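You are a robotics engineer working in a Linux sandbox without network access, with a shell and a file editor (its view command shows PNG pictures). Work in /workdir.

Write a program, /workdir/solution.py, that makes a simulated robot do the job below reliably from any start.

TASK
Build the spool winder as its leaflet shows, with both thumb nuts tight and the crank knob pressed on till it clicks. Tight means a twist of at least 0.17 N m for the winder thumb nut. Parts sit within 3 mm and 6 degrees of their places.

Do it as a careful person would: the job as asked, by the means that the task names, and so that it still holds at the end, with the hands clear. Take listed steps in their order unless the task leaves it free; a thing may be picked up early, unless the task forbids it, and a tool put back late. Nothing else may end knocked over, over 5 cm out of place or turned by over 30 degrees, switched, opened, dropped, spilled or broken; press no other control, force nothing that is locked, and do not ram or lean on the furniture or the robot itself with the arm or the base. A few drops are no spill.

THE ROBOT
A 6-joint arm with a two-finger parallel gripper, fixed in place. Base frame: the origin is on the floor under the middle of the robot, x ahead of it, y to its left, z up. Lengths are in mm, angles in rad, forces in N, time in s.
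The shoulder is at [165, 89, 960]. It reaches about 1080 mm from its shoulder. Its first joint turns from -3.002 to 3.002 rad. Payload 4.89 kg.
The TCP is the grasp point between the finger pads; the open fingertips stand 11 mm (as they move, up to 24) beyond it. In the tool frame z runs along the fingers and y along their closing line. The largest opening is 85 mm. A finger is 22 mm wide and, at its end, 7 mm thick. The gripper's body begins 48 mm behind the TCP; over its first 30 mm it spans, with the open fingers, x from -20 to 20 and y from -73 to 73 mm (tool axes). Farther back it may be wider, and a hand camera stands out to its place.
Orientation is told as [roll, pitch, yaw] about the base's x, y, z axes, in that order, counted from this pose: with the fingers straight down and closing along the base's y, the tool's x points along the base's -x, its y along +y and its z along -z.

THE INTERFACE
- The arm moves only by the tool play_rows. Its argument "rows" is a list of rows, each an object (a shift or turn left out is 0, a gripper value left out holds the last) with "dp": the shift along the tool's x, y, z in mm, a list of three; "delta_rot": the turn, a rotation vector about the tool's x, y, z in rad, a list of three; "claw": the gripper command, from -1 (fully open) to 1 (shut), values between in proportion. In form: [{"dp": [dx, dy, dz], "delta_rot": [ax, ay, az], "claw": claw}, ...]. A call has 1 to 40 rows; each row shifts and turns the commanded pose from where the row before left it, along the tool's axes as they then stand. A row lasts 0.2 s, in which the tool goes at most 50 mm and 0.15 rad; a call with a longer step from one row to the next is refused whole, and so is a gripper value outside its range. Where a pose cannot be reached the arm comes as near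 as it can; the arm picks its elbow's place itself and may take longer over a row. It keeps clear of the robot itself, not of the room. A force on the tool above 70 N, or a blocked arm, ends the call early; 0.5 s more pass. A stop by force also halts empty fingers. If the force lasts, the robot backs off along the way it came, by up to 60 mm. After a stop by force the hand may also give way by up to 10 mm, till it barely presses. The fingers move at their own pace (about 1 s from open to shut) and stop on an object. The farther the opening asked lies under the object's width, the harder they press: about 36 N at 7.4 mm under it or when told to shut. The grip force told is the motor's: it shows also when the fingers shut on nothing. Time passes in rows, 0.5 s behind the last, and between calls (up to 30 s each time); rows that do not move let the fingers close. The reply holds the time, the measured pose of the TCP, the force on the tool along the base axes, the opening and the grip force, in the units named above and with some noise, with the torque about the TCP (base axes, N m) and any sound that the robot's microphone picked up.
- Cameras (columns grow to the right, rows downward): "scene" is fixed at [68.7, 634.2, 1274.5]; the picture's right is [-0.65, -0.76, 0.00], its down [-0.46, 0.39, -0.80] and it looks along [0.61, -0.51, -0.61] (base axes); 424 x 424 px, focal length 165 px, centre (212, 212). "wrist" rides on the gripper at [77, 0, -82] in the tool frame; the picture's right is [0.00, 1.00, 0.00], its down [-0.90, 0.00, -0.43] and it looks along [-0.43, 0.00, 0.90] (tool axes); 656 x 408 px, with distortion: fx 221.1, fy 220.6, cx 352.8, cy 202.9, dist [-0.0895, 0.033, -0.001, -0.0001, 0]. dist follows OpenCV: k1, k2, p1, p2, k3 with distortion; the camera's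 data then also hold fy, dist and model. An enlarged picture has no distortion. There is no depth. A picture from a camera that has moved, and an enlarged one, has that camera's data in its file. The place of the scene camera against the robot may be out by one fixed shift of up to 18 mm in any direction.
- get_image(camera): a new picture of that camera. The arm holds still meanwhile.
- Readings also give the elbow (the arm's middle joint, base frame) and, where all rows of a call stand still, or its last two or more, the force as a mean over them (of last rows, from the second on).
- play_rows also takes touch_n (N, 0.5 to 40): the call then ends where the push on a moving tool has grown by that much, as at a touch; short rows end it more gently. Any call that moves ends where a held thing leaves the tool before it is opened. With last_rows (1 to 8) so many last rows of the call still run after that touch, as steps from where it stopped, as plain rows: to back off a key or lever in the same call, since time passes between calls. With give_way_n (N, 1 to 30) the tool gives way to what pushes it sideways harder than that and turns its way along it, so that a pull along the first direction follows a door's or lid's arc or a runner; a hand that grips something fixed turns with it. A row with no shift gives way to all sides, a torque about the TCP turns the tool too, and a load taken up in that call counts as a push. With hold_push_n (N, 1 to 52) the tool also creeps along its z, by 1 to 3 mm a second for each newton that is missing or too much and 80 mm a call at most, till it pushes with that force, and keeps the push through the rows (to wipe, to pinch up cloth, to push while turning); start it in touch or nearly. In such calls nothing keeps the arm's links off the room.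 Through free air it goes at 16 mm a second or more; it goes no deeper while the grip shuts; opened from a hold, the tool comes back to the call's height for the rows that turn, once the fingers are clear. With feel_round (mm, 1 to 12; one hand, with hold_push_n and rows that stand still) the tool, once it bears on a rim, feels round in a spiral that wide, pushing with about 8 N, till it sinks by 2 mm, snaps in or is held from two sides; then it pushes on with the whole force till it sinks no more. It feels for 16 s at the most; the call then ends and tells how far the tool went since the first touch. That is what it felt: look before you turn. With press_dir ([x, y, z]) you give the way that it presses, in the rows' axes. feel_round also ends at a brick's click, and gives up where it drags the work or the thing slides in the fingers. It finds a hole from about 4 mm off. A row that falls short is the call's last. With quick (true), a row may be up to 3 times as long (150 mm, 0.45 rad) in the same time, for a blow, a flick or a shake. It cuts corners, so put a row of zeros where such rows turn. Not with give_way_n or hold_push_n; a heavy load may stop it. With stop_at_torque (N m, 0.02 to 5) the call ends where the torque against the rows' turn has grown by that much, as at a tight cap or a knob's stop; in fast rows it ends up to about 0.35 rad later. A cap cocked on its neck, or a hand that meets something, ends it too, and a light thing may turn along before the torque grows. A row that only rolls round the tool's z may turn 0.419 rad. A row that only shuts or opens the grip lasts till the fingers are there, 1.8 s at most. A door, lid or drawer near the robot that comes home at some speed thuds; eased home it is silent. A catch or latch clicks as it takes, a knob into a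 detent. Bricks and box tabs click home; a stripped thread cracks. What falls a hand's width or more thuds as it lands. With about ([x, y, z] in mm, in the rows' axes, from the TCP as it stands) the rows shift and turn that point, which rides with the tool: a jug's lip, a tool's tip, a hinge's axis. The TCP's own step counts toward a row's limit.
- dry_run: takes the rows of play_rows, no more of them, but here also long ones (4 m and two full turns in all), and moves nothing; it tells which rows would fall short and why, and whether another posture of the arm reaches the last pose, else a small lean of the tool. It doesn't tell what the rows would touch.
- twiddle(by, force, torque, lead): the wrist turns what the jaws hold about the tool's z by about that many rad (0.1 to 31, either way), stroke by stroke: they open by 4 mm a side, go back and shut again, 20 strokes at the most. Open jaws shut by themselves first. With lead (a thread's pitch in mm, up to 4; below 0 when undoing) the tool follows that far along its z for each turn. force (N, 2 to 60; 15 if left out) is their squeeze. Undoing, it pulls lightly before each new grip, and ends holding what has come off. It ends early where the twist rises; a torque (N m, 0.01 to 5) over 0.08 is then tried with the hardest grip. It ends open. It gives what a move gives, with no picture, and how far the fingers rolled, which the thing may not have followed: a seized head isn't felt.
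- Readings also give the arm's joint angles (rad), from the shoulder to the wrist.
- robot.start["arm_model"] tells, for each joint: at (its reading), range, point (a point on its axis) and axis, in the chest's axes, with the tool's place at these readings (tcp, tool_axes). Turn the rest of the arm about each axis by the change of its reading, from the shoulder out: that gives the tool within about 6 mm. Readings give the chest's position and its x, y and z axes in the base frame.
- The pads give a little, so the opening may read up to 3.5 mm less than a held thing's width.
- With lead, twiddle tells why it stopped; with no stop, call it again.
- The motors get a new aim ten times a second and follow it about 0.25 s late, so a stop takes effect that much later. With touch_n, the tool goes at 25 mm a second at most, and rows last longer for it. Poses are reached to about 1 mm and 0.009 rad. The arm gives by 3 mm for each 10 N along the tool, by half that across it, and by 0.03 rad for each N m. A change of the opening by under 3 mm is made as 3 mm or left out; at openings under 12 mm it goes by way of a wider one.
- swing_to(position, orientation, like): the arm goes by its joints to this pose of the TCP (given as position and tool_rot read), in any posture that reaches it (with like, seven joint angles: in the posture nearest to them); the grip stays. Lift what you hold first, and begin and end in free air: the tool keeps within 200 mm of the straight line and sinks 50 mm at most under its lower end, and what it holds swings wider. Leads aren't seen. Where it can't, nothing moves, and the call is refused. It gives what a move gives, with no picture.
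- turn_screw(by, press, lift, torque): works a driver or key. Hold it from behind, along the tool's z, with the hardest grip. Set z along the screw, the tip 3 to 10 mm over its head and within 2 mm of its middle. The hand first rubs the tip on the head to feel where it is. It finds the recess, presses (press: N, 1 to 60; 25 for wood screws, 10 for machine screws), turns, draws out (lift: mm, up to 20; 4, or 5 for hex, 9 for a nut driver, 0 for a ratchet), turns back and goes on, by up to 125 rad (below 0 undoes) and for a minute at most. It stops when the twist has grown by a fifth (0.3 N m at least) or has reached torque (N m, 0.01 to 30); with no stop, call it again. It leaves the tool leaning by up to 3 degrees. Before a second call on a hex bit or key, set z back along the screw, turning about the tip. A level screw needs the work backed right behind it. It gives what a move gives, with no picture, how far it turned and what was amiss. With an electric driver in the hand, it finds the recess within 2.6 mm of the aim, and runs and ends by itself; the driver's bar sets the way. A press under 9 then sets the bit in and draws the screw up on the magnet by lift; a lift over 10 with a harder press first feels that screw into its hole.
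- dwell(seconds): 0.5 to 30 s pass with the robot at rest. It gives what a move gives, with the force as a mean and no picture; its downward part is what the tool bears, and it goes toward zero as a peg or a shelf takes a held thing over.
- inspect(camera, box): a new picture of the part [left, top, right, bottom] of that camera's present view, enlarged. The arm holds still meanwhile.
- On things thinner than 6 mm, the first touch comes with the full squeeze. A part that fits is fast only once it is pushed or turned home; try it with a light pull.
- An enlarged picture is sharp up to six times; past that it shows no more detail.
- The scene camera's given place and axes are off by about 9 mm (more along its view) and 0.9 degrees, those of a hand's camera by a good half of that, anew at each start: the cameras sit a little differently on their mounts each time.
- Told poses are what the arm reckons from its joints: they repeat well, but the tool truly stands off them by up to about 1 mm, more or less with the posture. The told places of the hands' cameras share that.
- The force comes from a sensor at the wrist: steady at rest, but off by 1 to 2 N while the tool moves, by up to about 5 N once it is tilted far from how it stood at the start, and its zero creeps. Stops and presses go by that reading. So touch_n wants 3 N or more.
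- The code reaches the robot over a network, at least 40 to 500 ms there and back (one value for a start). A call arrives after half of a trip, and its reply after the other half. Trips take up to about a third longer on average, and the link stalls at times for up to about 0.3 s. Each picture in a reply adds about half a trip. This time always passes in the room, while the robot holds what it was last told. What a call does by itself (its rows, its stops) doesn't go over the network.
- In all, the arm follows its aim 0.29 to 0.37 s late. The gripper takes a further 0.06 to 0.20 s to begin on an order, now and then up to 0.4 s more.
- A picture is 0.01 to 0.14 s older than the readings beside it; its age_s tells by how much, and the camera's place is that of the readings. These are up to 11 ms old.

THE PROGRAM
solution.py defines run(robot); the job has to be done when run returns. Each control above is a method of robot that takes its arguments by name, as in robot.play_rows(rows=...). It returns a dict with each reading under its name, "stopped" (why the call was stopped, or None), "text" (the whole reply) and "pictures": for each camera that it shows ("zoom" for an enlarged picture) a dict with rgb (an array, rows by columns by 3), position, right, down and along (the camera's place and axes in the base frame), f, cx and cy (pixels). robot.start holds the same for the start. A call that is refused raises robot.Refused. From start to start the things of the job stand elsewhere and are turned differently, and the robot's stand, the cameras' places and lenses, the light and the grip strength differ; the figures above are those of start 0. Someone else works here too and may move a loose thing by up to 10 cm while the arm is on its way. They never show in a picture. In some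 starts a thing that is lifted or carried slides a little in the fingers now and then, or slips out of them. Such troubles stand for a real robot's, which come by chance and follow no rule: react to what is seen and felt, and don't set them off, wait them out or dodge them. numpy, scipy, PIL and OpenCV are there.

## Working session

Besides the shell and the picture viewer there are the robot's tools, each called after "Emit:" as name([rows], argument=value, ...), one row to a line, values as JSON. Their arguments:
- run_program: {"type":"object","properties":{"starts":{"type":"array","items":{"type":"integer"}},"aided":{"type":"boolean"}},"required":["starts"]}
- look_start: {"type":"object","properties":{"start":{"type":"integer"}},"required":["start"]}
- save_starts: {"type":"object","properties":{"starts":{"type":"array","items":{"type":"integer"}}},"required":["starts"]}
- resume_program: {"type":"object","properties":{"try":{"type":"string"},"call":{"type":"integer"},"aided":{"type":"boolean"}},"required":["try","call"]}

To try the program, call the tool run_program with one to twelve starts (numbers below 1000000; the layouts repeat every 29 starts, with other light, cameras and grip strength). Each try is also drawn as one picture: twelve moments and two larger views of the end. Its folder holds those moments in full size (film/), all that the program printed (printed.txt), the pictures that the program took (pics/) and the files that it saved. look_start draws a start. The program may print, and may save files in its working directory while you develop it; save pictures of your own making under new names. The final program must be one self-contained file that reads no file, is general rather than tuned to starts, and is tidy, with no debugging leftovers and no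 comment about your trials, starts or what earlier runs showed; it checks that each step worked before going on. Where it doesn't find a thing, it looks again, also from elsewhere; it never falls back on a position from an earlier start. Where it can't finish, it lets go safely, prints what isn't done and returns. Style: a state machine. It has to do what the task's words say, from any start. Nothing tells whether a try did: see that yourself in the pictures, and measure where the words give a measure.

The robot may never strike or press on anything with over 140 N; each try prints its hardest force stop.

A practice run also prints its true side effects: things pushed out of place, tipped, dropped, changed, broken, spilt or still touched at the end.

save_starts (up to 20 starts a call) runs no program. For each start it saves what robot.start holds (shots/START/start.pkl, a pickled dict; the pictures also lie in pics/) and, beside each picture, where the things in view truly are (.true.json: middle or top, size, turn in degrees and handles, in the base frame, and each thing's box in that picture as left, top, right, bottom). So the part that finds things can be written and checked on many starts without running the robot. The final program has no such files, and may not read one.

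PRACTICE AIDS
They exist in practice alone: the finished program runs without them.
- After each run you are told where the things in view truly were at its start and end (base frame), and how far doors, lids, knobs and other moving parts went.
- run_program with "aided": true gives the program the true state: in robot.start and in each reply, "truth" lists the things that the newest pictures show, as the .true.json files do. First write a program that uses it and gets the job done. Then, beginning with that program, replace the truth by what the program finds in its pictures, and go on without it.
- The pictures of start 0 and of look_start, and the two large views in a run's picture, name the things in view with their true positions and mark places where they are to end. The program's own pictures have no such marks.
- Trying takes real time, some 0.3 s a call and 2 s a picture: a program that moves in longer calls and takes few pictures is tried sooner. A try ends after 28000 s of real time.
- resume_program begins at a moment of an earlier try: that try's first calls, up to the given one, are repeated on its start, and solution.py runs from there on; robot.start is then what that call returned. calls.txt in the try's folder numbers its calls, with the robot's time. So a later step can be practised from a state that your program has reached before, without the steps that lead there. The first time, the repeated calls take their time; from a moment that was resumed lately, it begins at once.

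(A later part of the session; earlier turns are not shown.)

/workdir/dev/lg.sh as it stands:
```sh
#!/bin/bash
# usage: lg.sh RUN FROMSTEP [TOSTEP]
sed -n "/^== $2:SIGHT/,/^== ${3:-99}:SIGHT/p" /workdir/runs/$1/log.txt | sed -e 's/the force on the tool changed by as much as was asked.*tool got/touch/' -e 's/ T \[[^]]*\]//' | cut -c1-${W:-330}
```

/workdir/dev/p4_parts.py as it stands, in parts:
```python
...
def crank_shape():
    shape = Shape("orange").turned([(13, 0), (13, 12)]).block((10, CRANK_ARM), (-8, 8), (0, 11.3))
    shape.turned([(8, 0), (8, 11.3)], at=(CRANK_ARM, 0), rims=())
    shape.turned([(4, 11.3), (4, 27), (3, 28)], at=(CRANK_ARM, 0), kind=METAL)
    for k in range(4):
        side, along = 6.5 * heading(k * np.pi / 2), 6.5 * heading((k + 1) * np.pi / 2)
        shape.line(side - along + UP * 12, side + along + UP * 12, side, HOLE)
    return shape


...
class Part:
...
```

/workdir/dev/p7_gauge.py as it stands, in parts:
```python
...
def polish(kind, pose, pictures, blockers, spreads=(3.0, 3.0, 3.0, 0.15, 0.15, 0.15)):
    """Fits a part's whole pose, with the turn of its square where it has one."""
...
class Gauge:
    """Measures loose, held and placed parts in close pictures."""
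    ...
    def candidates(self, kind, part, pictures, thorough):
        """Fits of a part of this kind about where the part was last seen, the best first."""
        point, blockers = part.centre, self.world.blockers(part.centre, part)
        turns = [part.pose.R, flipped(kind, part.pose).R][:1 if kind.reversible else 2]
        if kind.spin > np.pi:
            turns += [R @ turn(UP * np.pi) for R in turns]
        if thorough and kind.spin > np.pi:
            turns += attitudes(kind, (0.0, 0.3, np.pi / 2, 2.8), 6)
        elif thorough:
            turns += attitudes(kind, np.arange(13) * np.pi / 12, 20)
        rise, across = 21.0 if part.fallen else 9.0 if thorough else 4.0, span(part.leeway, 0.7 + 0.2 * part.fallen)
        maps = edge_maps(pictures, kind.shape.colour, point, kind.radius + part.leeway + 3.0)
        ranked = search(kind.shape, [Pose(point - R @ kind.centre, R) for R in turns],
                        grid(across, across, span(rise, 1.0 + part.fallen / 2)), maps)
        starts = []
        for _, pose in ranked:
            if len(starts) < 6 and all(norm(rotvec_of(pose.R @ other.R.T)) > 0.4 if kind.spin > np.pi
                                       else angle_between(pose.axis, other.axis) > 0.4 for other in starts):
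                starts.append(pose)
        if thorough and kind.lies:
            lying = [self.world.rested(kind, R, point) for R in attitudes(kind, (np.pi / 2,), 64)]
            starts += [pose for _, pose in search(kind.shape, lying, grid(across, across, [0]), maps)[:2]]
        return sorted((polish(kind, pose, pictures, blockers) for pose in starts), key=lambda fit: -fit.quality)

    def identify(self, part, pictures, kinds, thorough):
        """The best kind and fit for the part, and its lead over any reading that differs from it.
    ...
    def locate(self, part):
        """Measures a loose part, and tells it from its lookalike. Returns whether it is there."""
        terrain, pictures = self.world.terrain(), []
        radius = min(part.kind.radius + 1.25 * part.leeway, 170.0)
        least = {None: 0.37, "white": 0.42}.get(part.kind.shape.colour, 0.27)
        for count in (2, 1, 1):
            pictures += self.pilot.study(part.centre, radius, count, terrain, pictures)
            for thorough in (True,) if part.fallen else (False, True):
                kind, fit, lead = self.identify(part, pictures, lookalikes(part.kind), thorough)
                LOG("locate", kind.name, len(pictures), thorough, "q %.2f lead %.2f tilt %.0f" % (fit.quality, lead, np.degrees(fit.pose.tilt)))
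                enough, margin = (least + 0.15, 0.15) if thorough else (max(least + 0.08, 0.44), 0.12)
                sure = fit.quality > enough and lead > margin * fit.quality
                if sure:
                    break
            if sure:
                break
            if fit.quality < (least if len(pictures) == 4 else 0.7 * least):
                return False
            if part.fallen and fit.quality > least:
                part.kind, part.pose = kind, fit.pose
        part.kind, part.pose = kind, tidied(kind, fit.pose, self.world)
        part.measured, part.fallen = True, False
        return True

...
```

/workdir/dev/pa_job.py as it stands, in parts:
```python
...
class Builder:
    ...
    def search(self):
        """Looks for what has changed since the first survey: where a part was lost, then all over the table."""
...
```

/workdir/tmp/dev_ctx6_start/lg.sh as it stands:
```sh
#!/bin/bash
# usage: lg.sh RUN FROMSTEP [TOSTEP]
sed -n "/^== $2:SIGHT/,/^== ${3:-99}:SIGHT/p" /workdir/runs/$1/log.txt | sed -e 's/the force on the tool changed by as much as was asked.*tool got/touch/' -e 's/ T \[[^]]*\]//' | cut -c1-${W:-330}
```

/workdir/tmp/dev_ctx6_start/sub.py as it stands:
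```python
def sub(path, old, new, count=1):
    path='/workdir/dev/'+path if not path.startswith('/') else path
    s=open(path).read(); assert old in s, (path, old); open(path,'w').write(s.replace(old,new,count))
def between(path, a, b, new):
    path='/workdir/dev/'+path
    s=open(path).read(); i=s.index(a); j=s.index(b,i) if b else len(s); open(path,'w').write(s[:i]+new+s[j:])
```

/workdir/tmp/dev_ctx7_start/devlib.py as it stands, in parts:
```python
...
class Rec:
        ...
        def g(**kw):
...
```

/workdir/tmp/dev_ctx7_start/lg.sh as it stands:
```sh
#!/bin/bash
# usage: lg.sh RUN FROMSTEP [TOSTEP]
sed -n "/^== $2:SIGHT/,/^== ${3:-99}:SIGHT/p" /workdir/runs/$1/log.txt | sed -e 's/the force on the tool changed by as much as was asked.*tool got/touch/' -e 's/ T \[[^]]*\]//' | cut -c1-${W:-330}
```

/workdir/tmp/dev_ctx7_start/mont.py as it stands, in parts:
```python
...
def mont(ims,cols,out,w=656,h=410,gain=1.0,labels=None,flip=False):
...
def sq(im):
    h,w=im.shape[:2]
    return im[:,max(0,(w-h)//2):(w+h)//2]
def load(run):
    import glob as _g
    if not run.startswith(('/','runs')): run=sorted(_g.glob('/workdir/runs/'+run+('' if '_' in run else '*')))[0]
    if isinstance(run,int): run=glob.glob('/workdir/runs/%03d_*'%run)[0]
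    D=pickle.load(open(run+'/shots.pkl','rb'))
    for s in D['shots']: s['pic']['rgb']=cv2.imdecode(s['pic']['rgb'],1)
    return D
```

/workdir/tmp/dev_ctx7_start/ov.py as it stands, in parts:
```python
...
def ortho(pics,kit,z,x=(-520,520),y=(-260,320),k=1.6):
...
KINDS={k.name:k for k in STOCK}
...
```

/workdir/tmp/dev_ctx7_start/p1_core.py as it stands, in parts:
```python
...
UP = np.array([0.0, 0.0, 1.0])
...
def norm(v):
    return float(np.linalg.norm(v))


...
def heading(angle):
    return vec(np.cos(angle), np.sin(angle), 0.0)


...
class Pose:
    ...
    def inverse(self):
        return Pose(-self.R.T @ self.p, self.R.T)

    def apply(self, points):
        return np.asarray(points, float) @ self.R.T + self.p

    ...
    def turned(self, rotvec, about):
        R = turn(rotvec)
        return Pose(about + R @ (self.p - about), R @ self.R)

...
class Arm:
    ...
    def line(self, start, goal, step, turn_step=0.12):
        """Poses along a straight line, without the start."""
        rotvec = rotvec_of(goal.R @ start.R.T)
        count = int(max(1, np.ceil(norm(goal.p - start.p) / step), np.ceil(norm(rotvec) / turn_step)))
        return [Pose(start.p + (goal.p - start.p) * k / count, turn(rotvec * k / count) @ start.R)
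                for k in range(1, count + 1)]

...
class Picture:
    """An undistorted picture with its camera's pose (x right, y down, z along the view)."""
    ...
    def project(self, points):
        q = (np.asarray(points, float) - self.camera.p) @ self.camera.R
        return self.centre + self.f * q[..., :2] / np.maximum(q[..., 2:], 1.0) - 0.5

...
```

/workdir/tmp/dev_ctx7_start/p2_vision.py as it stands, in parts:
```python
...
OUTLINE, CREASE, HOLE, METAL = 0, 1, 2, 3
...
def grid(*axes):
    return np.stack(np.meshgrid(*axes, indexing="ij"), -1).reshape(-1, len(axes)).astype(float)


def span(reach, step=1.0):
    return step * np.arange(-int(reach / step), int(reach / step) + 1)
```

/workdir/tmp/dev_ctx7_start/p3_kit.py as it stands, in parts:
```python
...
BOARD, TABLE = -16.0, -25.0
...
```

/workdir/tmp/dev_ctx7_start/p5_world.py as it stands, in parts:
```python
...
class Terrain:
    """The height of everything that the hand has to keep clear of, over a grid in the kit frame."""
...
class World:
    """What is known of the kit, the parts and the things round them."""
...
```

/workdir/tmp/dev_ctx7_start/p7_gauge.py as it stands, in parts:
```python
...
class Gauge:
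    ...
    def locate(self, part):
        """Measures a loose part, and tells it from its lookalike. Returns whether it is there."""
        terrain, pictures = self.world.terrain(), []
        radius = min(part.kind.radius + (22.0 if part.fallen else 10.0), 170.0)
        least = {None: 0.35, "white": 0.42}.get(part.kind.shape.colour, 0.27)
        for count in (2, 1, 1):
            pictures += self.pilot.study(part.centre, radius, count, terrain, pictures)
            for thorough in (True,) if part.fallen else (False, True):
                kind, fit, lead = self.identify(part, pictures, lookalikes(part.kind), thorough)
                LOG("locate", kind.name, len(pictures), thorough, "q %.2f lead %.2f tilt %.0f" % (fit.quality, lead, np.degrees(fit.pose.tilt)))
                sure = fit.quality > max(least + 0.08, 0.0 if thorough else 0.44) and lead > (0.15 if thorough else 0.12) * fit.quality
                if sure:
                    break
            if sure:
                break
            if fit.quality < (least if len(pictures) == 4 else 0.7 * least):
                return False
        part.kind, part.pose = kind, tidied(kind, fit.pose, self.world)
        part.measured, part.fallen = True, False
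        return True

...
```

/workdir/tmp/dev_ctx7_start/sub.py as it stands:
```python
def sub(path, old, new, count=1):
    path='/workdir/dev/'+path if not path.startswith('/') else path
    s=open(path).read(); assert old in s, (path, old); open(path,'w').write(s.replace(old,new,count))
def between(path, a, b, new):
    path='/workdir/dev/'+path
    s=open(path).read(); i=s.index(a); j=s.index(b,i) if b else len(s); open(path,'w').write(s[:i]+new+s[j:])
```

View /tmp/v.png

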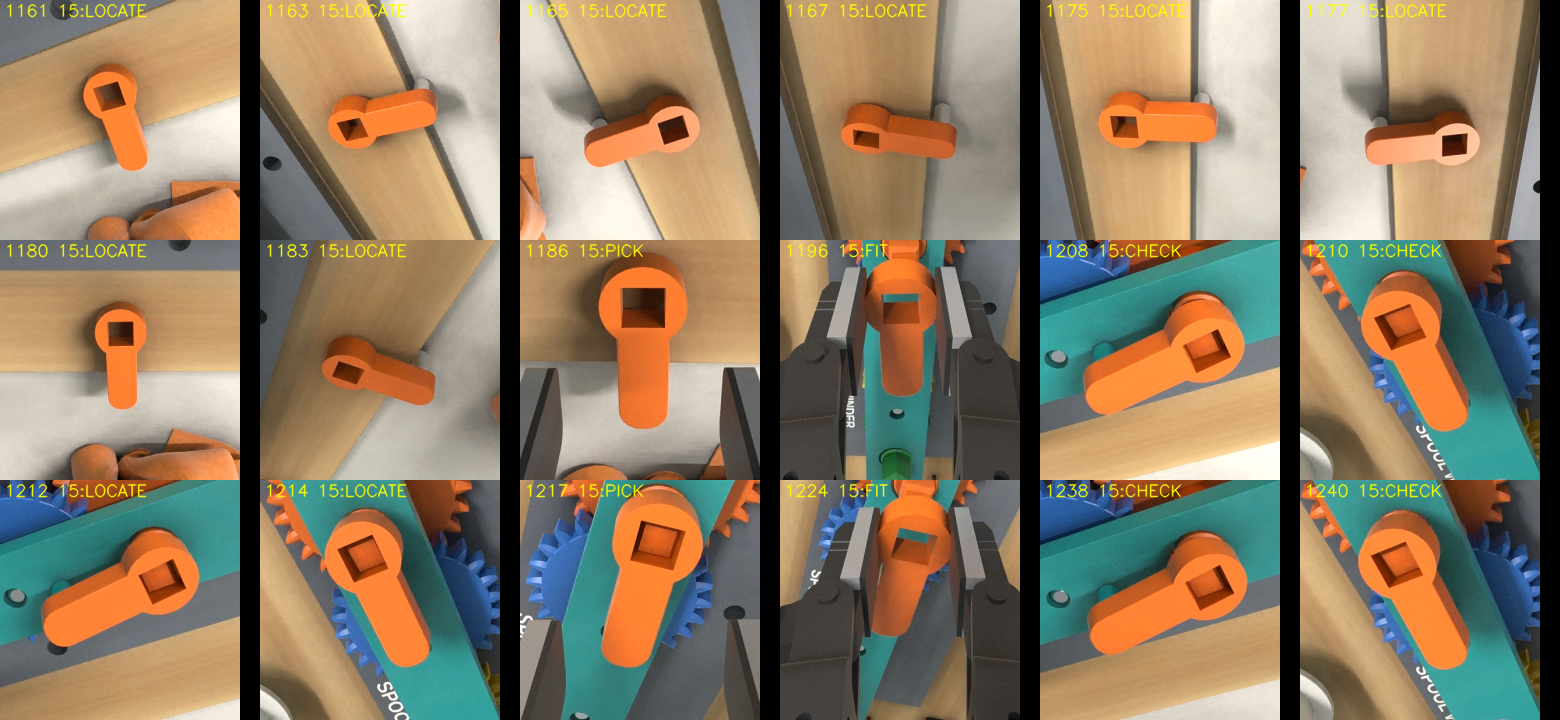

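```bash
cd /workdir; W=110 dev/lg.sh 027_start16 11 | grep -E "adopt|DROP|survey|locate" | head -60 | awk '{printf "%s | ", $0; if (NR%3==0) print ""}'; echo; echo; W=110 dev/lg.sh 027_start16 3 3 | grep -E "adopt|DROP|survey|locate" | head -70 | awk '{printf "%s | ", $0; if (NR%3==0) print ""}'; echo; echo;  W=110 dev/lg.sh 027_start14 1 1 | grep -E "adopt|DROP|survey|locate" | head -50 | awk '{printf "%s | ", $0; if (NR%3==0) print ""}'
cat > /tmp/a.py <<'E'
exec(open('/workdir/dev/ov.py').read())
ims=[]
for run,tag,name in (('027_start16','11:','pillar'),('027_start16','3:','axle'),('027_start14','1:','axle')):
    D=load(run); m=Pose(*D['m']); kit=Pose(*D['kit'])
    sh=[s for s in D['shots'] if s['tag']==tag+'SURVEY'][:12]
    print(run,{tuple(kit.inverse().apply(np.array(t['centre'],float)).round().tolist())+(t['tilt'],) for s in sh for t in (s['truth'] or []) if name in t['name'] or name=='pillar' and 'knob' in t['name']})
    ims.append(ortho([Picture(s['pic'],m,D['gains'],s['op']) for s in sh],kit,-14,k=0.75))
mont(ims,2,'/tmp/v.png',780,435)
E
OMP_NUM_THREADS=1 python3 /tmp/a.py
```

```text
locate pillar 2 False q 0.51 lead 0.26 tilt 89 | DROP 11 pillar [-38. 118.  63.] | adopt crank knob 0.25 [260. 144.  13.] tilt 25 | 
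locate crank knob 2 True q 0.29 lead 0.09 tilt 88 | locate crank knob 3 True q 0.24 lead 0.01 tilt 89 | locate crank knob 4 True q 0.23 lead 0.07 tilt 89 | 
adopt pillar 0.24 [55. 19. 36.] tilt 75 | locate pillar 2 True q 0.14 lead 0.00 tilt 28 | adopt pillar 0.19 [ 2. 46. 36.] tilt 75 | 
survey 20 | locate crank knob 2 True q 0.14 lead 0.01 tilt 133 | adopt crank knob 0.25 [260. 144.  13.] tilt 24 | 
locate crank knob 2 True q 0.30 lead 0.08 tilt 89 | locate crank knob 3 True q 0.27 lead 0.10 tilt 89 | locate crank knob 4 True q 0.24 lead 0.09 tilt 89 | 
adopt pillar 0.20 [275. 147.   9.] tilt 76 | locate crank knob 2 True q 0.27 lead 0.07 tilt 88 | locate crank knob 3 True q 0.29 lead 0.03 tilt 31 | 
locate crank knob 4 True q 0.25 lead 0.02 tilt 31 | adopt pillar 0.23 [66. 16. 42.] tilt 21 | survey 20 | 
locate crank knob 2 True q 0.15 lead 0.00 tilt 148 | adopt crank knob 0.25 [260. 143.  13.] tilt 24 | locate crank knob 2 True q 0.24 lead 0.02 tilt 88 | 
locate crank knob 3 True q 0.21 lead 0.03 tilt 87 | locate crank knob 4 True q 0.23 lead 0.06 tilt 88 | adopt pillar 0.23 [55. 19. 36.] tilt 75 | 
locate crank knob 2 True q 0.14 lead 0.01 tilt 170 | adopt pillar 0.22 [40. 21. 40.] tilt 52 | survey 20 | 
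locate crank knob 2 True q 0.14 lead 0.00 tilt 134 | adopt pillar 0.21 [286. 149.  -8.] tilt 51 | locate crank knob 2 True q 0.21 lead 0.02 tilt 90 | 
locate crank knob 3 True q 0.24 lead 0.06 tilt 89 | locate crank knob 4 True q 0.22 lead 0.06 tilt 89 | adopt pillar 0.19 [275. 147.   9.] tilt 75 | 
locate crank knob 2 True q 0.26 lead 0.04 tilt 88 | locate crank knob 3 True q 0.24 lead 0.08 tilt 88 | locate crank knob 4 True q 0.25 lead 0.09 tilt 88 | 
adopt pillar 0.18 [12. 26. 40.] tilt 2 | survey 20 | locate crank knob 2 True q 0.18 lead 0.02 tilt 163 | 
adopt pillar 0.31 [262. 155.   5.] tilt 90 | locate crank knob 2 True q 0.28 lead 0.06 tilt 88 | locate crank knob 3 True q 0.25 lead 0.08 tilt 88 | 
locate crank knob 4 True q 0.23 lead 0.08 tilt 88 | adopt pillar 0.22 [55. 19. 36.] tilt 75 | locate crank knob 2 True q 0.17 lead 0.01 tilt 139 | 
adopt crank knob 0.20 [-131.    2.   75.] tilt 23 | survey 20 | locate crank knob 2 True q 0.14 lead 0.01 tilt 149 | 
adopt pillar 0.23 [286. 150.  -8.] tilt 51 | locate crank knob 2 True q 0.23 lead 0.05 tilt 90 | locate crank knob 3 True q 0.24 lead 0.06 tilt 89 | 
locate crank knob 4 True q 0.22 lead 0.06 tilt 89 | adopt pillar 0.18 [ 0. 48. 36.] tilt 77 | locate crank knob 2 True q 0.13 lead 0.00 tilt 104 | 
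adopt crank knob 0.17 [53. 12. 47.] tilt 110 | survey 20 | locate crank knob 2 True q 0.18 lead 0.03 tilt 160 | 


locate axle 2 False q 0.50 lead 0.50 tilt 0 | DROP 3 axle [ 80.  -1. 129.] | locate axle 2 True q 0.26 lead 0.03 tilt 28 | 
locate axle 3 True q 0.26 lead 0.01 tilt 29 | locate axle 4 True q 0.26 lead 0.06 tilt 90 | adopt axle 0.34 [117.  12.   4.] tilt 90 | 
locate axle 2 True q 0.37 lead 0.11 tilt 90 | locate axle 3 True q 0.40 lead 0.14 tilt 90 | locate axle 4 True q 0.36 lead 0.12 tilt 90 | 
adopt axle 0.29 [333.  97.  25.] tilt 16 | locate axle 2 True q 0.19 lead 0.00 tilt 17 | adopt axle 0.34 [350. 152.  20.] tilt 3 | 
survey 20 | locate axle 2 True q 0.29 lead 0.05 tilt 31 | locate axle 3 True q 0.30 lead 0.02 tilt 32 | 
locate axle 4 True q 0.23 lead 0.00 tilt 74 | adopt axle 0.29 [43. -0. 69.] tilt 15 | locate axle 2 True q 0.27 lead 0.02 tilt 88 | 
locate axle 3 True q 0.22 lead 0.00 tilt 56 | adopt axle 0.23 [130.  23.  27.] tilt 1 | locate axle 2 True q 0.32 lead 0.03 tilt 90 | 
locate axle 3 True q 0.35 lead 0.08 tilt 92 | locate axle 4 True q 0.33 lead 0.10 tilt 90 | adopt axle 0.33 [442.  63.  15.] tilt 2 | 
survey 20 | locate axle 2 True q 0.24 lead 0.04 tilt 86 | adopt axle 0.34 [117.  12.   4.] tilt 90 | 
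locate axle 2 True q 0.37 lead 0.10 tilt 89 | locate axle 3 True q 0.42 lead 0.16 tilt 90 | locate axle 4 True q 0.37 lead 0.12 tilt 90 | 
adopt axle 0.30 [334.  98.  25.] tilt 15 | locate axle 2 True q 0.20 lead 0.00 tilt 30 | adopt axle 0.32 [-172. -119.   21.] tilt 17 | 
survey 20 | locate axle 2 True q 0.29 lead 0.04 tilt 48 | locate axle 3 True q 0.23 lead 0.00 tilt 13 | 
adopt axle 0.25 [43. -0. 69.] tilt 15 | locate axle 2 True q 0.27 lead 0.04 tilt 89 | locate axle 3 True q 0.28 lead 0.04 tilt 41 | 
locate axle 4 True q 0.27 lead 0.03 tilt 44 | adopt axle 0.36 [-180.   71.   22.] tilt 15 | survey 20 | 
locate axle 2 True q 0.30 lead 0.01 tilt 60 | locate axle 3 True q 0.28 lead 0.02 tilt 45 | locate axle 4 True q 0.28 lead 0.05 tilt 45 | 
adopt axle 0.20 [-82.  -1.  69.] tilt 3 | locate axle 2 True q 0.24 lead 0.00 tilt 14 | adopt axle 0.33 [118.  12.   4.] tilt 90 | 
locate axle 2 True q 0.38 lead 0.12 tilt 90 | locate axle 3 True q 0.43 lead 0.19 tilt 90 | locate axle 4 True q 0.40 lead 0.13 tilt 90 | 
locate spacer 2 False q 0.66 lead 0.66 tilt 1 | DROP 4 spacer [40.  0. 88.] | locate spacer 2 True q 0.27 lead 0.06 tilt 90 | 
adopt spacer 0.58 [-3. 59.  6.] tilt 1 | locate spacer 2 True q 0.72 lead 0.35 tilt 1 | locate spacer 2 False q 0.61 lead 0.61 tilt 1 | 
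locate crank gear 2 False q 0.50 lead 0.41 tilt 11 | locate double gear 2 False q 0.52 lead 0.20 tilt 0 | locate idler gear 2 False q 0.56 lead 0.13 tilt 1 | 
locate spindle gear 2 False q 0.49 lead 0.32 tilt 0 | locate pillar 2 False q 0.45 lead 0.22 tilt 0 | locate pillar 2 False q 0.51 lead 0.26 tilt 89 | 
DROP 11 pillar [-38. 118.  63.] | adopt crank knob 0.25 [260. 144.  13.] tilt 25 | locate crank knob 2 True q 0.29 lead 0.09 tilt 88 | 
locate crank knob 3 True q 0.24 lead 0.01 tilt 89 | locate crank knob 4 True q 0.23 lead 0.07 tilt 89 | adopt pillar 0.24 [55. 19. 36.] tilt 75 | 
locate pillar 2 True q 0.14 lead 0.00 tilt 28 | 

locate axle 2 False q 0.55 lead 0.55 tilt 0 | DROP 1 axle [115.  69.  74.] | adopt axle 0.41 [165.  94.   9.] tilt 74 | 
locate axle 2 True q 0.32 lead 0.05 tilt 77 | locate axle 3 True q 0.27 lead 0.00 tilt 29 | locate axle 4 True q 0.31 lead 0.09 tilt 91 | 
adopt axle 0.21 [161. 104. -12.] tilt 90 | locate axle 2 True q 0.36 lead 0.01 tilt 75 | locate axle 3 True q 0.24 lead 0.03 tilt 30 | 
adopt axle 0.49 [385. 114.  25.] tilt 1 | survey 20 | locate axle 2 True q 0.32 lead 0.01 tilt 42 | 
locate axle 3 True q 0.31 lead 0.03 tilt 0 | locate axle 4 True q 0.25 lead 0.00 tilt 91 | adopt axle 0.29 [156.  99.   4.] tilt 50 | 
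locate axle 2 True q 0.28 lead 0.02 tilt 61 | locate axle 3 True q 0.25 lead 0.01 tilt 48 | locate axle 2 False q 0.57 lead 0.57 tilt 0 | 
adopt axle 0.29 [-7. -0. 27.] tilt 15 | locate axle 2 True q 0.32 lead 0.02 tilt 19 | locate axle 3 True q 0.33 lead 0.00 tilt 0 | 
locate axle 4 True q 0.32 lead 0.01 tilt 1 | adopt axle 0.26 [-201.   66.   21.] tilt 1 | survey 20 | 
locate axle 2 True q 0.26 lead 0.01 tilt 44 | locate axle 2 False q 0.54 lead 0.54 tilt 0 | adopt axle 0.46 [163.  99.  -5.] tilt 74 | 
locate axle 2 True q 0.49 lead 0.15 tilt 74 | locate axle 3 True q 0.46 lead 0.19 tilt 73 | locate axle 4 True q 0.48 lead 0.24 tilt 73 | 
DROP 3 axle [158.  75.  73.] | locate axle 2 True q 0.56 lead 0.28 tilt 90 | locate spacer 2 False q 0.64 lead 0.64 tilt 0 | 
DROP 4 spacer [104.   1. 103.] | adopt spacer 0.55 [190.  -9. -10.] tilt 0 | locate spacer 2 True q 0.64 lead 0.27 tilt 1 | 
locate spacer 2 False q 0.62 lead 0.62 tilt 1 | locate crank gear 2 False q 0.51 lead 0.41 tilt 7 | DROP 6 crank gear [-177.   46.  124.] | 
adopt crank gear 0.36 [-251.   63.   19.] tilt 8 | locate crank gear 2 True q 0.51 lead 0.24 tilt 8 | locate double gear 2 False q 0.52 lead 0.17 tilt 0 | 
locate idler gear 2 False q 0.58 lead 0.15 tilt 0 | locate spindle gear 2 False q 0.51 lead 0.34 tilt 0 | DROP 9 spindle gear [22. 33. 98.] | 
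adopt spindle gear 0.30 [-46.  59.  35.] tilt 2 | locate spindle gear 2 True q 0.52 lead 0.32 tilt 0 | locate pillar 2 False q 0.51 lead 0.26 tilt 0 | 
locate pillar 2 False q 0.51 lead 0.26 tilt 0 | DROP 11 pillar [177.  -1. 112.] | 027_start16 {(96.0, 334.0, -16.0, 90), (-136.0, -1.0, 17.0, 0)}
027_start16 {(39.0, -1.0, 15.0, 0), (-76.0, -1.0, 15.0, 0), (-18.0, -1.0, 15.0, 0), (118.0, 11.0, 4.0, 90)}
027_start14 {(-75.0, 2.0, 15.0, 0), (168.0, 97.0, -5.0, 107), (333.0, 106.0, 11.0, 0), (292.0, 107.0, 11.0, 0)}
```

View /tmp/v.png

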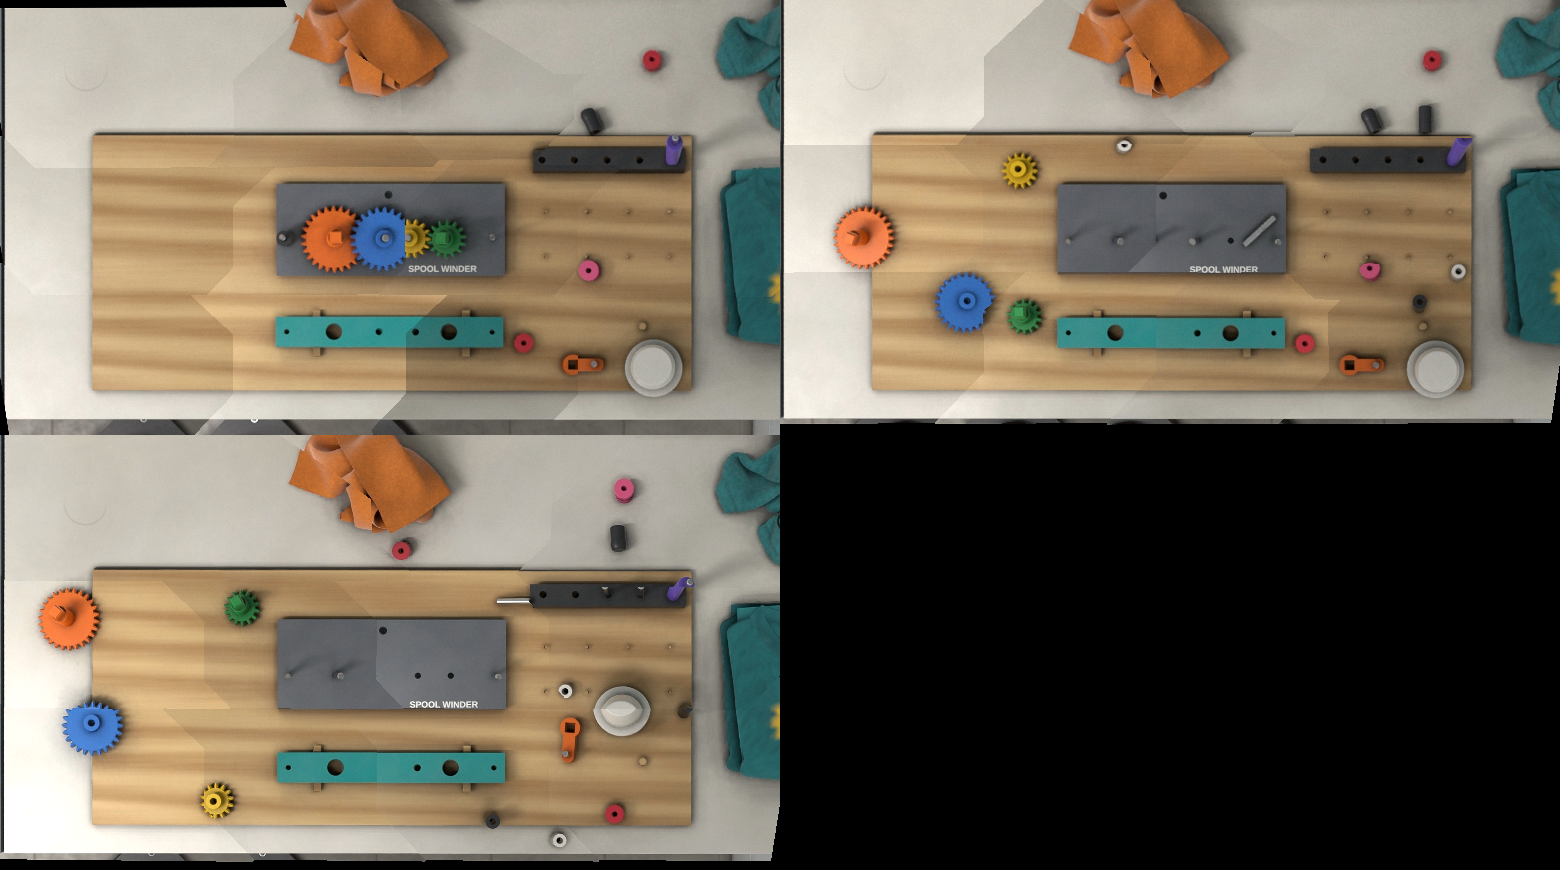

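```bash
cd /workdir; cat > /tmp/e.py <<'E'
import sys; sys.path.insert(0,'/workdir/dev')
from sub import *
sub('p7_gauge.py','''{None: 0.37, "white": 0.42}''','''{None: 0.35, "white": 0.42}''')
sub('p7_gauge.py','''        return sorted((polish(kind, pose, pictures, blockers) for pose in starts), key=lambda fit: -fit.quality)
''','''        if thorough and not kind.stands:
            swings, shifts = grid(span(0.13, 0.06), span(0.13, 0.06), [0]), grid(*[span(6.0, 0.6)] * 3)
            starts = [search(kind.shape, [pose.turned(pose.R @ swing, pose.apply(kind.centre)) for swing in swings], shifts, maps)[0][1]
                      for pose in starts]
        return [polish(kind, pose, pictures, blockers) for pose in starts]
''')
sub('p7_gauge.py','''about where the part was last seen, the best first."""''','''about where the part was last seen."""''')
E
python3 /tmp/e.py
cat > /tmp/c.py <<'E'
exec(open('/workdir/dev/ov.py').read())
import sys
class P: pass
def cases(run,step,name,limit=9):
    D=load(run); kit=Pose(*D['kit']); m=Pose(*D['m']); S=D['states']; n=0
    for i in range(len(S)-1):
        if S[i][0]!='%d:LOCATE'%step: continue
        sh=[s for s in D['shots'] if S[i][1]<s['call']<=S[i+1][1]]
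        if not sh: continue
        pics=[Picture(s['pic'],m,D['gains'],s['op']) for s in sh]
        w=World(None,kit); w.cloths=np.full(Terrain.SIZE,TABLE,np.float32); w.parts=[Part(KINDS[n_],Pose(p,R),pl) for n_,p,R,pl in S[i][2]]
        part=min((p for p in w.parts if p.kind.name==name and not p.placed),key=lambda a:sum(norm(p.project(a.centre)-p.size/2) for p in pics[:2])); part.fallen=True
        pl=P(); pl.world=w; pl.eye=pl.arm=None; g=Gauge(pl); t0=time.time()
        kind,fit,lead=g.identify(part,pics,[part.kind],True)
        tr=[np.array(t['centre'],float) for s in sh for t in (s['truth'] or []) if t['name'].endswith(name)] or [np.zeros(3)]
        print(run,len(pics),'q %.2f lead %.2f tilt %.0f'%(fit.quality,lead,np.degrees(fit.pose.tilt)),'prior off %.0f'%min(norm(part.centre-t) for t in tr),'fit off %.0f'%min(norm(fit.pose.apply(kind.centre)-t) for t in tr),'%.1fs'%(time.time()-t0),flush=True)
        n+=1
        if n>=limit: break
cases(sys.argv[1],int(sys.argv[2]),sys.argv[3],12)
E
export OMP_NUM_THREADS=1; python3 /tmp/c.py 027_start14 1 axle > /tmp/b0.txt & python3 /tmp/c.py 027_start16 3 axle > /tmp/b1.txt; wait; cat /tmp/b0.txt /tmp/b1.txt
```

```text
027_start14 2 q 0.54 lead 0.23 tilt 0 prior off 3 fit off 2 2.5s
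027_start14 4 q 0.46 lead 0.14 tilt 71 prior off 14 fit off 1 5.1s
027_start14 3 q 0.46 lead 0.19 tilt 72 prior off 12 fit off 2 4.0s
027_start14 4 q 0.25 lead 0.01 tilt 73 prior off 54 fit off 30 5.3s
027_start14 3 q 0.49 lead 0.12 tilt 73 prior off 14 fit off 1 4.0s
027_start14 2 q 0.57 lead 0.20 tilt 0 prior off 3 fit off 2 2.5s
027_start16 2 q 0.48 lead 0.13 tilt 0 prior off 2 fit off 1 2.5s
027_start16 4 q 0.30 lead 0.06 tilt 99 prior off 41 fit off 8 5.2s
027_start16 4 q 0.36 lead 0.09 tilt 90 prior off 1 fit off 1 5.4s
027_start16 2 q 0.24 lead 0.03 tilt 23 prior off 233 fit off 234 2.6s
027_start16 4 q 0.27 lead 0.01 tilt 53 prior off 271 fit off 259 5.2s
027_start16 3 q 0.22 lead 0.03 tilt 48 prior off 54 fit off 46 3.9s
027_start16 4 q 0.33 lead 0.09 tilt 90 prior off 29 fit off 1 5.2s
027_start16 2 q 0.24 lead 0.03 tilt 87 prior off 328 fit off 311 2.5s
027_start16 4 q 0.37 lead 0.10 tilt 90 prior off 1 fit off 1 5.0s
027_start16 2 q 0.23 lead 0.00 tilt 25 prior off 234 fit off 235 2.5s
027_start16 3 q 0.27 lead 0.03 tilt 54 prior off 153 fit off 148 3.7s
027_start16 4 q 0.25 lead 0.01 tilt 41 prior off 54 fit off 48 4.8s
```

```bash
cd /workdir; cat > /tmp/e.py <<'E'
import sys; sys.path.insert(0,'/workdir/dev')
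from sub import *
sub('p4_parts.py','''    for k in range(4):
        side, along = 6.5 * heading(k * np.pi / 2), 6.5 * heading((k + 1) * np.pi / 2)
        shape.line(side - along + UP * 12, side + along + UP * 12, side, HOLE)
''','''    for k, z in product(range(4), (0, 12)):
        side, along = 6.5 * heading(k * np.pi / 2), 6.5 * heading((k + 1) * np.pi / 2)
        shape.line(side - along + UP * z, side + along + UP * z, side, HOLE)
''')
E
python3 /tmp/e.py; export OMP_NUM_THREADS=1; sed -i 's/,12)$/,5)/' /tmp/c.py; python3 /tmp/c.py 027_start19 15 crank > /tmp/b0.txt & python3 /tmp/c.py 027_start1 15 crank > /tmp/b1.txt; wait; cat /tmp/b0.txt /tmp/b1.txt; cat dev/mc_plan.py; cat > /tmp/a.py <<'E'
exec(open('/workdir/dev/ov.py').read())
D=load('027_start1'); m=Pose(*D['m']); kit=Pose(*D['kit'])
sh=[s for s in D['shots'] if s['tag']=='15:LOCATE'][2:6]
print([ (kit.inverse().apply(np.array(t['centre'],float)).round().tolist(),t['tilt']) for t in (sh[0]['truth'] or []) if t['name']=='winder crank'])
mont([sq((Picture(s['pic'],m,D['gains'],s['op']).rgb*1.15).clip(0,255).astype(np.uint8)) for s in sh],4,'/tmp/v.png',300,280,labels=['%d %s'%(s['call'],s['tag']) for s in sh])
E
python3 /tmp/a.py
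```

```text
027_start19 2 q 0.63 lead 0.04 tilt 0 prior off 2 fit off 2 9.4s
027_start19 4 q 0.56 lead 0.07 tilt 172 prior off 13 fit off 1 19.1s
027_start19 4 q 0.59 lead 0.07 tilt 172 prior off 7 fit off 1 18.0s
027_start19 2 q 0.60 lead 0.05 tilt 170 prior off 15 fit off 1 8.5s
027_start19 2 q 0.60 lead 0.08 tilt 168 prior off 14 fit off 1 8.9s
027_start1 2 q 0.68 lead 0.03 tilt 0 prior off 1 fit off 1 8.8s
027_start1 4 q 0.44 lead 0.01 tilt 90 prior off 20 fit off 1 17.6s
027_start1 2 q 0.48 lead 0.03 tilt 90 prior off 1 fit off 1 8.8s
027_start1 2 q 0.48 lead 0.04 tilt 90 prior off 1 fit off 1 8.9s
027_start1 2 q 0.14 lead 0.14 tilt 88 prior off 369 fit off 371 8.5s
# Monte Carlo of the planner: random places of a step's part in recorded worlds.  usage: mc_plan.py SEED N STEPS...
exec(open('/workdir/dev/ov.py').read())
import zlib
def LOG(*a): pass
def LOGPLAN(*a): pass
RUNS=[f.split('/')[1] for f in sorted(glob.glob('runs/024*/shots.pkl')) if 'start10' not in f]+['025_start3','022_start1','022_start2','022_start4']
SN={}
for r in RUNS:
    D=load(r); SN[r]=(D['snaps'],D['states'][-1][2])
def world_of(r,k):
    snaps,last=SN[r]; S=[s for s in snaps if s['step']==k][0]; kin=Kinematics(S['start'])
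    w=World(kin,Pose(*S['kit'])); w.parts=[Part(KINDS[n],Pose(*q),pl,me) for n,q,pl,me in S['parts']]
    w.cloths=np.frombuffer(zlib.decompress(S['cloths']),np.uint8).reshape(Terrain.SIZE).astype(np.float32)+np.float32(TABLE)
    step=leaflet()[k]; done=[p.pose.p for p in w.parts if p.placed]
    nxt=[s for s in snaps if s['step']==k+1]
    cand=[Pose(*q) for n,q,pl,_ in nxt[0]['parts'] if pl and n==step.kind.name] if nxt else [Pose(p,R) for n,p,R,pl in last if pl and n==step.kind.name]
    q=max(cand,key=lambda q:min([norm(q.p-d) for d in done]+[99]))
    seat=Pose(vec(*q.p[:2],w.kit.p[2]+step.level),w.kit.R)
    return w,step,seat
def scatter(w,part,rng,tilts,clear=8.0,xs=(-60,400),ys=(-220,250)):
    T=w.terrain(part)
    while 1:
        p=w.kit.apply([rng.uniform(*xs),rng.uniform(*ys),0]); p[2]=w.ground([p])[0]
        if norm((p-w.kin.origin)[:2])>1065: continue
        R=turn(UP*rng.uniform(0,6.28))@turn([0,rng.choice(tilts),0])@turn(UP*rng.uniform(0,6.28)*(part.kind.spin>0))
        pose=rest_on(part.kind,R,p); pts=pose.apply(part.kind.points); flat=pts*vec(1,1,0)+UP*p[2]
        if T.gaps(flat,int(clear)).min()>-0.5 and np.ptp(w.ground(pts))<0.5: return tidied(part.kind,pose,w)
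def attempt(w,step,seat,part):
    b=Builder.__new__(Builder); b.world,b.step,b.seat,b.part=w,step,seat,part; b.travel={SPACER:42,PILLAR:58,ROLLER:18}.get(step.kind,15); b.detours=0
    class G: locate=staticmethod(lambda p:True)
    b.gauge=G; out=[]
    for _ in range(6):
        b.part=part
        try:
            s=b.plan()
            if s is State.MAKE_ROOM: s=b.make_room(); out.append('room' if s is State.PICK else 'shift')
            if s is State.SHIFT:
                pl=Planner(w,part); b.grasp=next(pl.parkings(),None)
                if not b.grasp:
                    t=next(pl.pushes(),None)
                    if not t: out.append('none'); continue
                    part.pose=part.pose.shifted(t[1]-8*unit(t[1])); out.append('push%s'%(w.kit.R.T@t[1]).round()[:2]); continue
        except Setback: return out+['FAIL']
        if not b.parking: return out+['%.1f'%b.grasp.cost]
        b.part.pose=tidied(b.part.kind,b.grasp.place.tool@b.grasp.held,w); out.append('park%d'%np.degrees(b.part.pose.tilt))
        if 0.05<b.part.pose.tilt<1.3: b.part.pose=rest_on(b.part.kind,w.kit.R,vec(*b.part.centre[:2],w.kit.p[2]+BOARD))
    return out+['LOOP']
if __name__=='__main__':
  rng=np.random.default_rng(int(sys.argv[1]))
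  for i in range(int(sys.argv[2])):
    r=rng.choice(RUNS); k=int(rng.choice(list(map(int,sys.argv[3:])))); w,step,seat=world_of(r,k)
    part=[p for p in w.parts if not p.placed and p.kind in lookalikes(step.kind)][0]; part.kind=step.kind
    tilts={KNOB:[np.pi/2],AXLE:[np.pi/2],POST:[np.pi/2]}.get(step.kind,[0,np.pi/2] if step.kind.lies else [0])
    part.pose=scatter(w,part,rng,tilts); c=w.kit.inverse().apply(part.centre); t=time.time(); tilt=np.degrees(part.pose.tilt); d=norm((part.centre-w.kin.origin)[:2])
    rel=np.degrees(wrap(bearing(part.pose.axis)-w.kin.azimuth(part.centre))); ax=np.degrees(bearing(w.kit.R.T@part.pose.axis))
    print(r,k,step.kind.name,c.round().astype(int),'d %.0f tilt %.0f rel %.0f ax %.0f'%(d,tilt,rel,ax),*attempt(w,step,seat,part),'%.0fs'%(time.time()-t),flush=True)
[([182.0, 6.0, -5.0], 90)]
```

View /tmp/v.png

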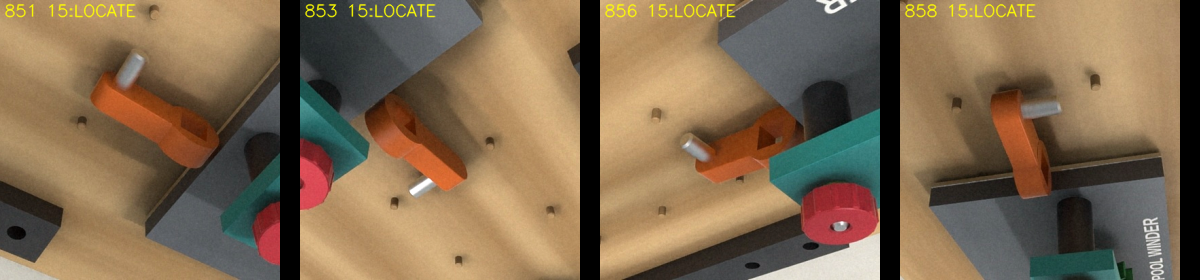

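```bash
cd /workdir; ls; ls dev; wc -l dev/p*.py; cat dev/mk.sh; cat dev/devlib.py
```

```text
__pycache__
dev
pics
runs
shots
solution.py
start0
tmp
devlib.py
e3.py
inhand_data.py
inhand_fit.py
lg.sh
mc_plan.py
mk.sh
mont.py
ov.py
p1_core.py
p2_vision.py
p3_kit.py
p4_parts.py
p5_world.py
p6_find.py
p7_gauge.py
p8_grasp.py
p9_hand.py
pa_job.py
resume.py
stress.py
sub.py
t_kit.py
t_survey.py
v.py
   377 dev/p1_core.py
   380 dev/p2_vision.py
   132 dev/p3_kit.py
   117 dev/p4_parts.py
   214 dev/p5_world.py
   195 dev/p6_find.py
   190 dev/p7_gauge.py
   221 dev/p8_grasp.py
   252 dev/p9_hand.py
   436 dev/pa_job.py
  2514 total
#!/bin/bash
# usage: mk.sh [patch.py]   (dev build)
cd /workdir; cat dev/p[0-9a-z]_*.py dev/devlib.py $1 > solution.py; python3 -m py_compile solution.py && echo built


import zlib, base64, pickle, time, traceback, builtins
VERBOSE = True
_log = open('log.txt', 'w')
def LOG(*a):
    builtins.print(*a, file=_log, flush=True)
_KNOWN = ('clock','position','tool_rot','force','ft_torque','opening','finger_force','joint angles','elbow',"joints allow a turn about the tool's z of",'chest position','chest axes','mean force')
def SHOW(arm, tag):
    l = arm.reply
    ex = [x for x in l['text'].split('\n') if x.split(':')[0] not in _KNOWN and not x.startswith('truth')]
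    LOG('  ', tag, 'F', np.round(l.get('mean force', l['force']), 1), 'T', l['ft_torque'], 'op', l['opening'], 't', l['clock'], ' | '.join(ex)[:400])
def LOGPLAN(b):
    g = b.grasp
    LOG("plan", b.part.kind.name, *(("cost %.2f" % g.cost, "slant %.0f" % np.degrees(np.pi - g.held.tilt), "lean %.0f %.0f" % tuple(np.degrees(np.pi - s.tool.tilt) for s in (g.pick, g.place)), "ends" * int(g.hold.by_ends), "open", g.pick.opening, g.place.opening, "drop", g.place.drop, "park" * b.parking) if g else ("NONE",)))
def TAG(state, b):
    rec = b.robot; k = b.steps.index(b.step) if b.step else -1
    rec.tag = '%d:%s' % (k, state.name)
    if state.name in ('SIGHT', 'RECOVER', 'SURVEY', 'LEAVE', 'SEARCH'):
        LOG('==', rec.tag, b.step.kind.name if b.step else '', 'call', rec.n, 'clock', b.arm.reply['clock'], 'real %.0f' % (time.time() - rec.t0))
    if state.name == 'SIGHT':
        w = b.world; P = lambda q: (q.p, q.R)
        rec.snaps.append(dict(step=k, call=rec.n, kit=P(w.kit), m=P(b.eye.mount_error), gains=b.eye.gains,
            parts=[(p.kind.name, P(p.pose), p.placed, p.measured) for p in w.parts], steps=[s.part and w.parts.index(s.part) for s in b.steps],
            cloths=zlib.compress((w.cloths - TABLE).astype(np.uint8).tobytes()),
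            start={'arm_model': rec.start['arm_model'], 'chest position': rec.start['chest position'],
                   'pictures': {'wrist': {k: v for k, v in rec.start['pictures']['wrist'].items() if k != 'rgb'}}}))
    rec.states.append((rec.tag, rec.n, [(p.kind.name, p.pose.p, p.pose.R, p.placed) for p in b.world.parts]))
class Rec:
    """dev wrapper: records zoom pictures and truth"""
    def __init__(s, robot):
        s.r = robot; s.start = robot.start; s.Refused = robot.Refused; s.shots = []; s.tag = ''; s.truth = {}; s.note(robot.start); s.op = 85; s.n = 0
        s.t0 = time.time(); s.states = []; s.snaps = []; s.calls = []; s.peak = (0, '')
    def note(s, r):
        for t in r.get('truth') or []:
            s.truth[(t['name'], tuple(t['centre']))] = t
    def __getattr__(s, n):
        f = getattr(s.r, n)
        def g(**kw):
            r = f(**kw); s.note(r); s.n += 1
            if 'opening' in r: s.op = r['opening']
            if n == 'inspect':
                d = dict(r['pictures']['zoom']); d['rgb'] = cv2.imencode('.jpg', d['rgb'], [1, 95])[1]
                s.shots.append(dict(tag=s.tag, pic=d, op=s.op, truth=r.get('truth'), call=s.n))
            else:
                s.calls.append((s.n, s.tag, n, {k: v for k, v in kw.items() if k != 'rows'}, len(kw.get('rows', ())), r['text'][:1500]))
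                ex = [x for x in r['text'].split('\n') if x.split(':')[0] not in _KNOWN and not x.startswith('truth')]
                if ex and not kw.get('touch_n') and n == 'play_rows' and not kw.get('hold_push_n'): LOG('   !! call', s.n, s.tag, ' | '.join(ex)[:300])
            return r
        return g
    def save(s, **kw):
        pickle.dump(dict(shots=s.shots, truth=list(s.truth.values()), states=s.states, snaps=s.snaps, calls=s.calls, **kw), open('shots.pkl', 'wb'))
def run(robot):
    rec = Rec(robot)
    S = pickle.loads(base64.b64decode(SNAP)) if 'SNAP' in globals() else None
    if S:
        rec.start = {**robot.start, **S['start']}; rec.start['pictures']['wrist']['rgb'] = np.zeros((408, 656, 3)); rec.n = S['call']
    b = Builder(rec)
    if S:
        w = b.world; w.kit = Pose(*S['kit']); b.eye.mount_error = Pose(*S['m']); b.eye.gains = S['gains']; K = {k.name: k for k in STOCK}
        w.parts = [Part(K[n], Pose(*q), pl, me) for n, q, pl, me in S['parts']]
        for s, i in zip(b.steps, S['steps']): s.part = None if i is None else w.parts[i]
        w.cloths = np.frombuffer(zlib.decompress(S['cloths']), np.uint8).reshape(Terrain.SIZE).astype(np.float32) + np.float32(TABLE)
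        b.level_known = True; b.find_kit = lambda: (b.survey() if "RESURVEY" in globals() else None, State.NEXT_STEP)[1]
    if 'STOP_AT' in globals():
        nxt = b.next_step
        b.next_step = lambda: State.LEAVE if b.steps[STOP_AT].part else nxt()
    def both(*a): builtins.print(*a); LOG(*a)
    globals()['print'] = both
    try:
        PATCH(b) if 'PATCH' in globals() else None
        b.run()
    except Exception:
        print(traceback.format_exc()[-700:])
    kit = b.world.kit
    print('calls', rec.n, 'pics', len(rec.shots), 'clock', b.arm.reply['clock'], 'real %.0f' % (time.time() - rec.t0))
    rec.save(kit=kit and (kit.p, kit.R), m=(b.eye.mount_error.p, b.eye.mount_error.R), gains=b.eye.gains)
```

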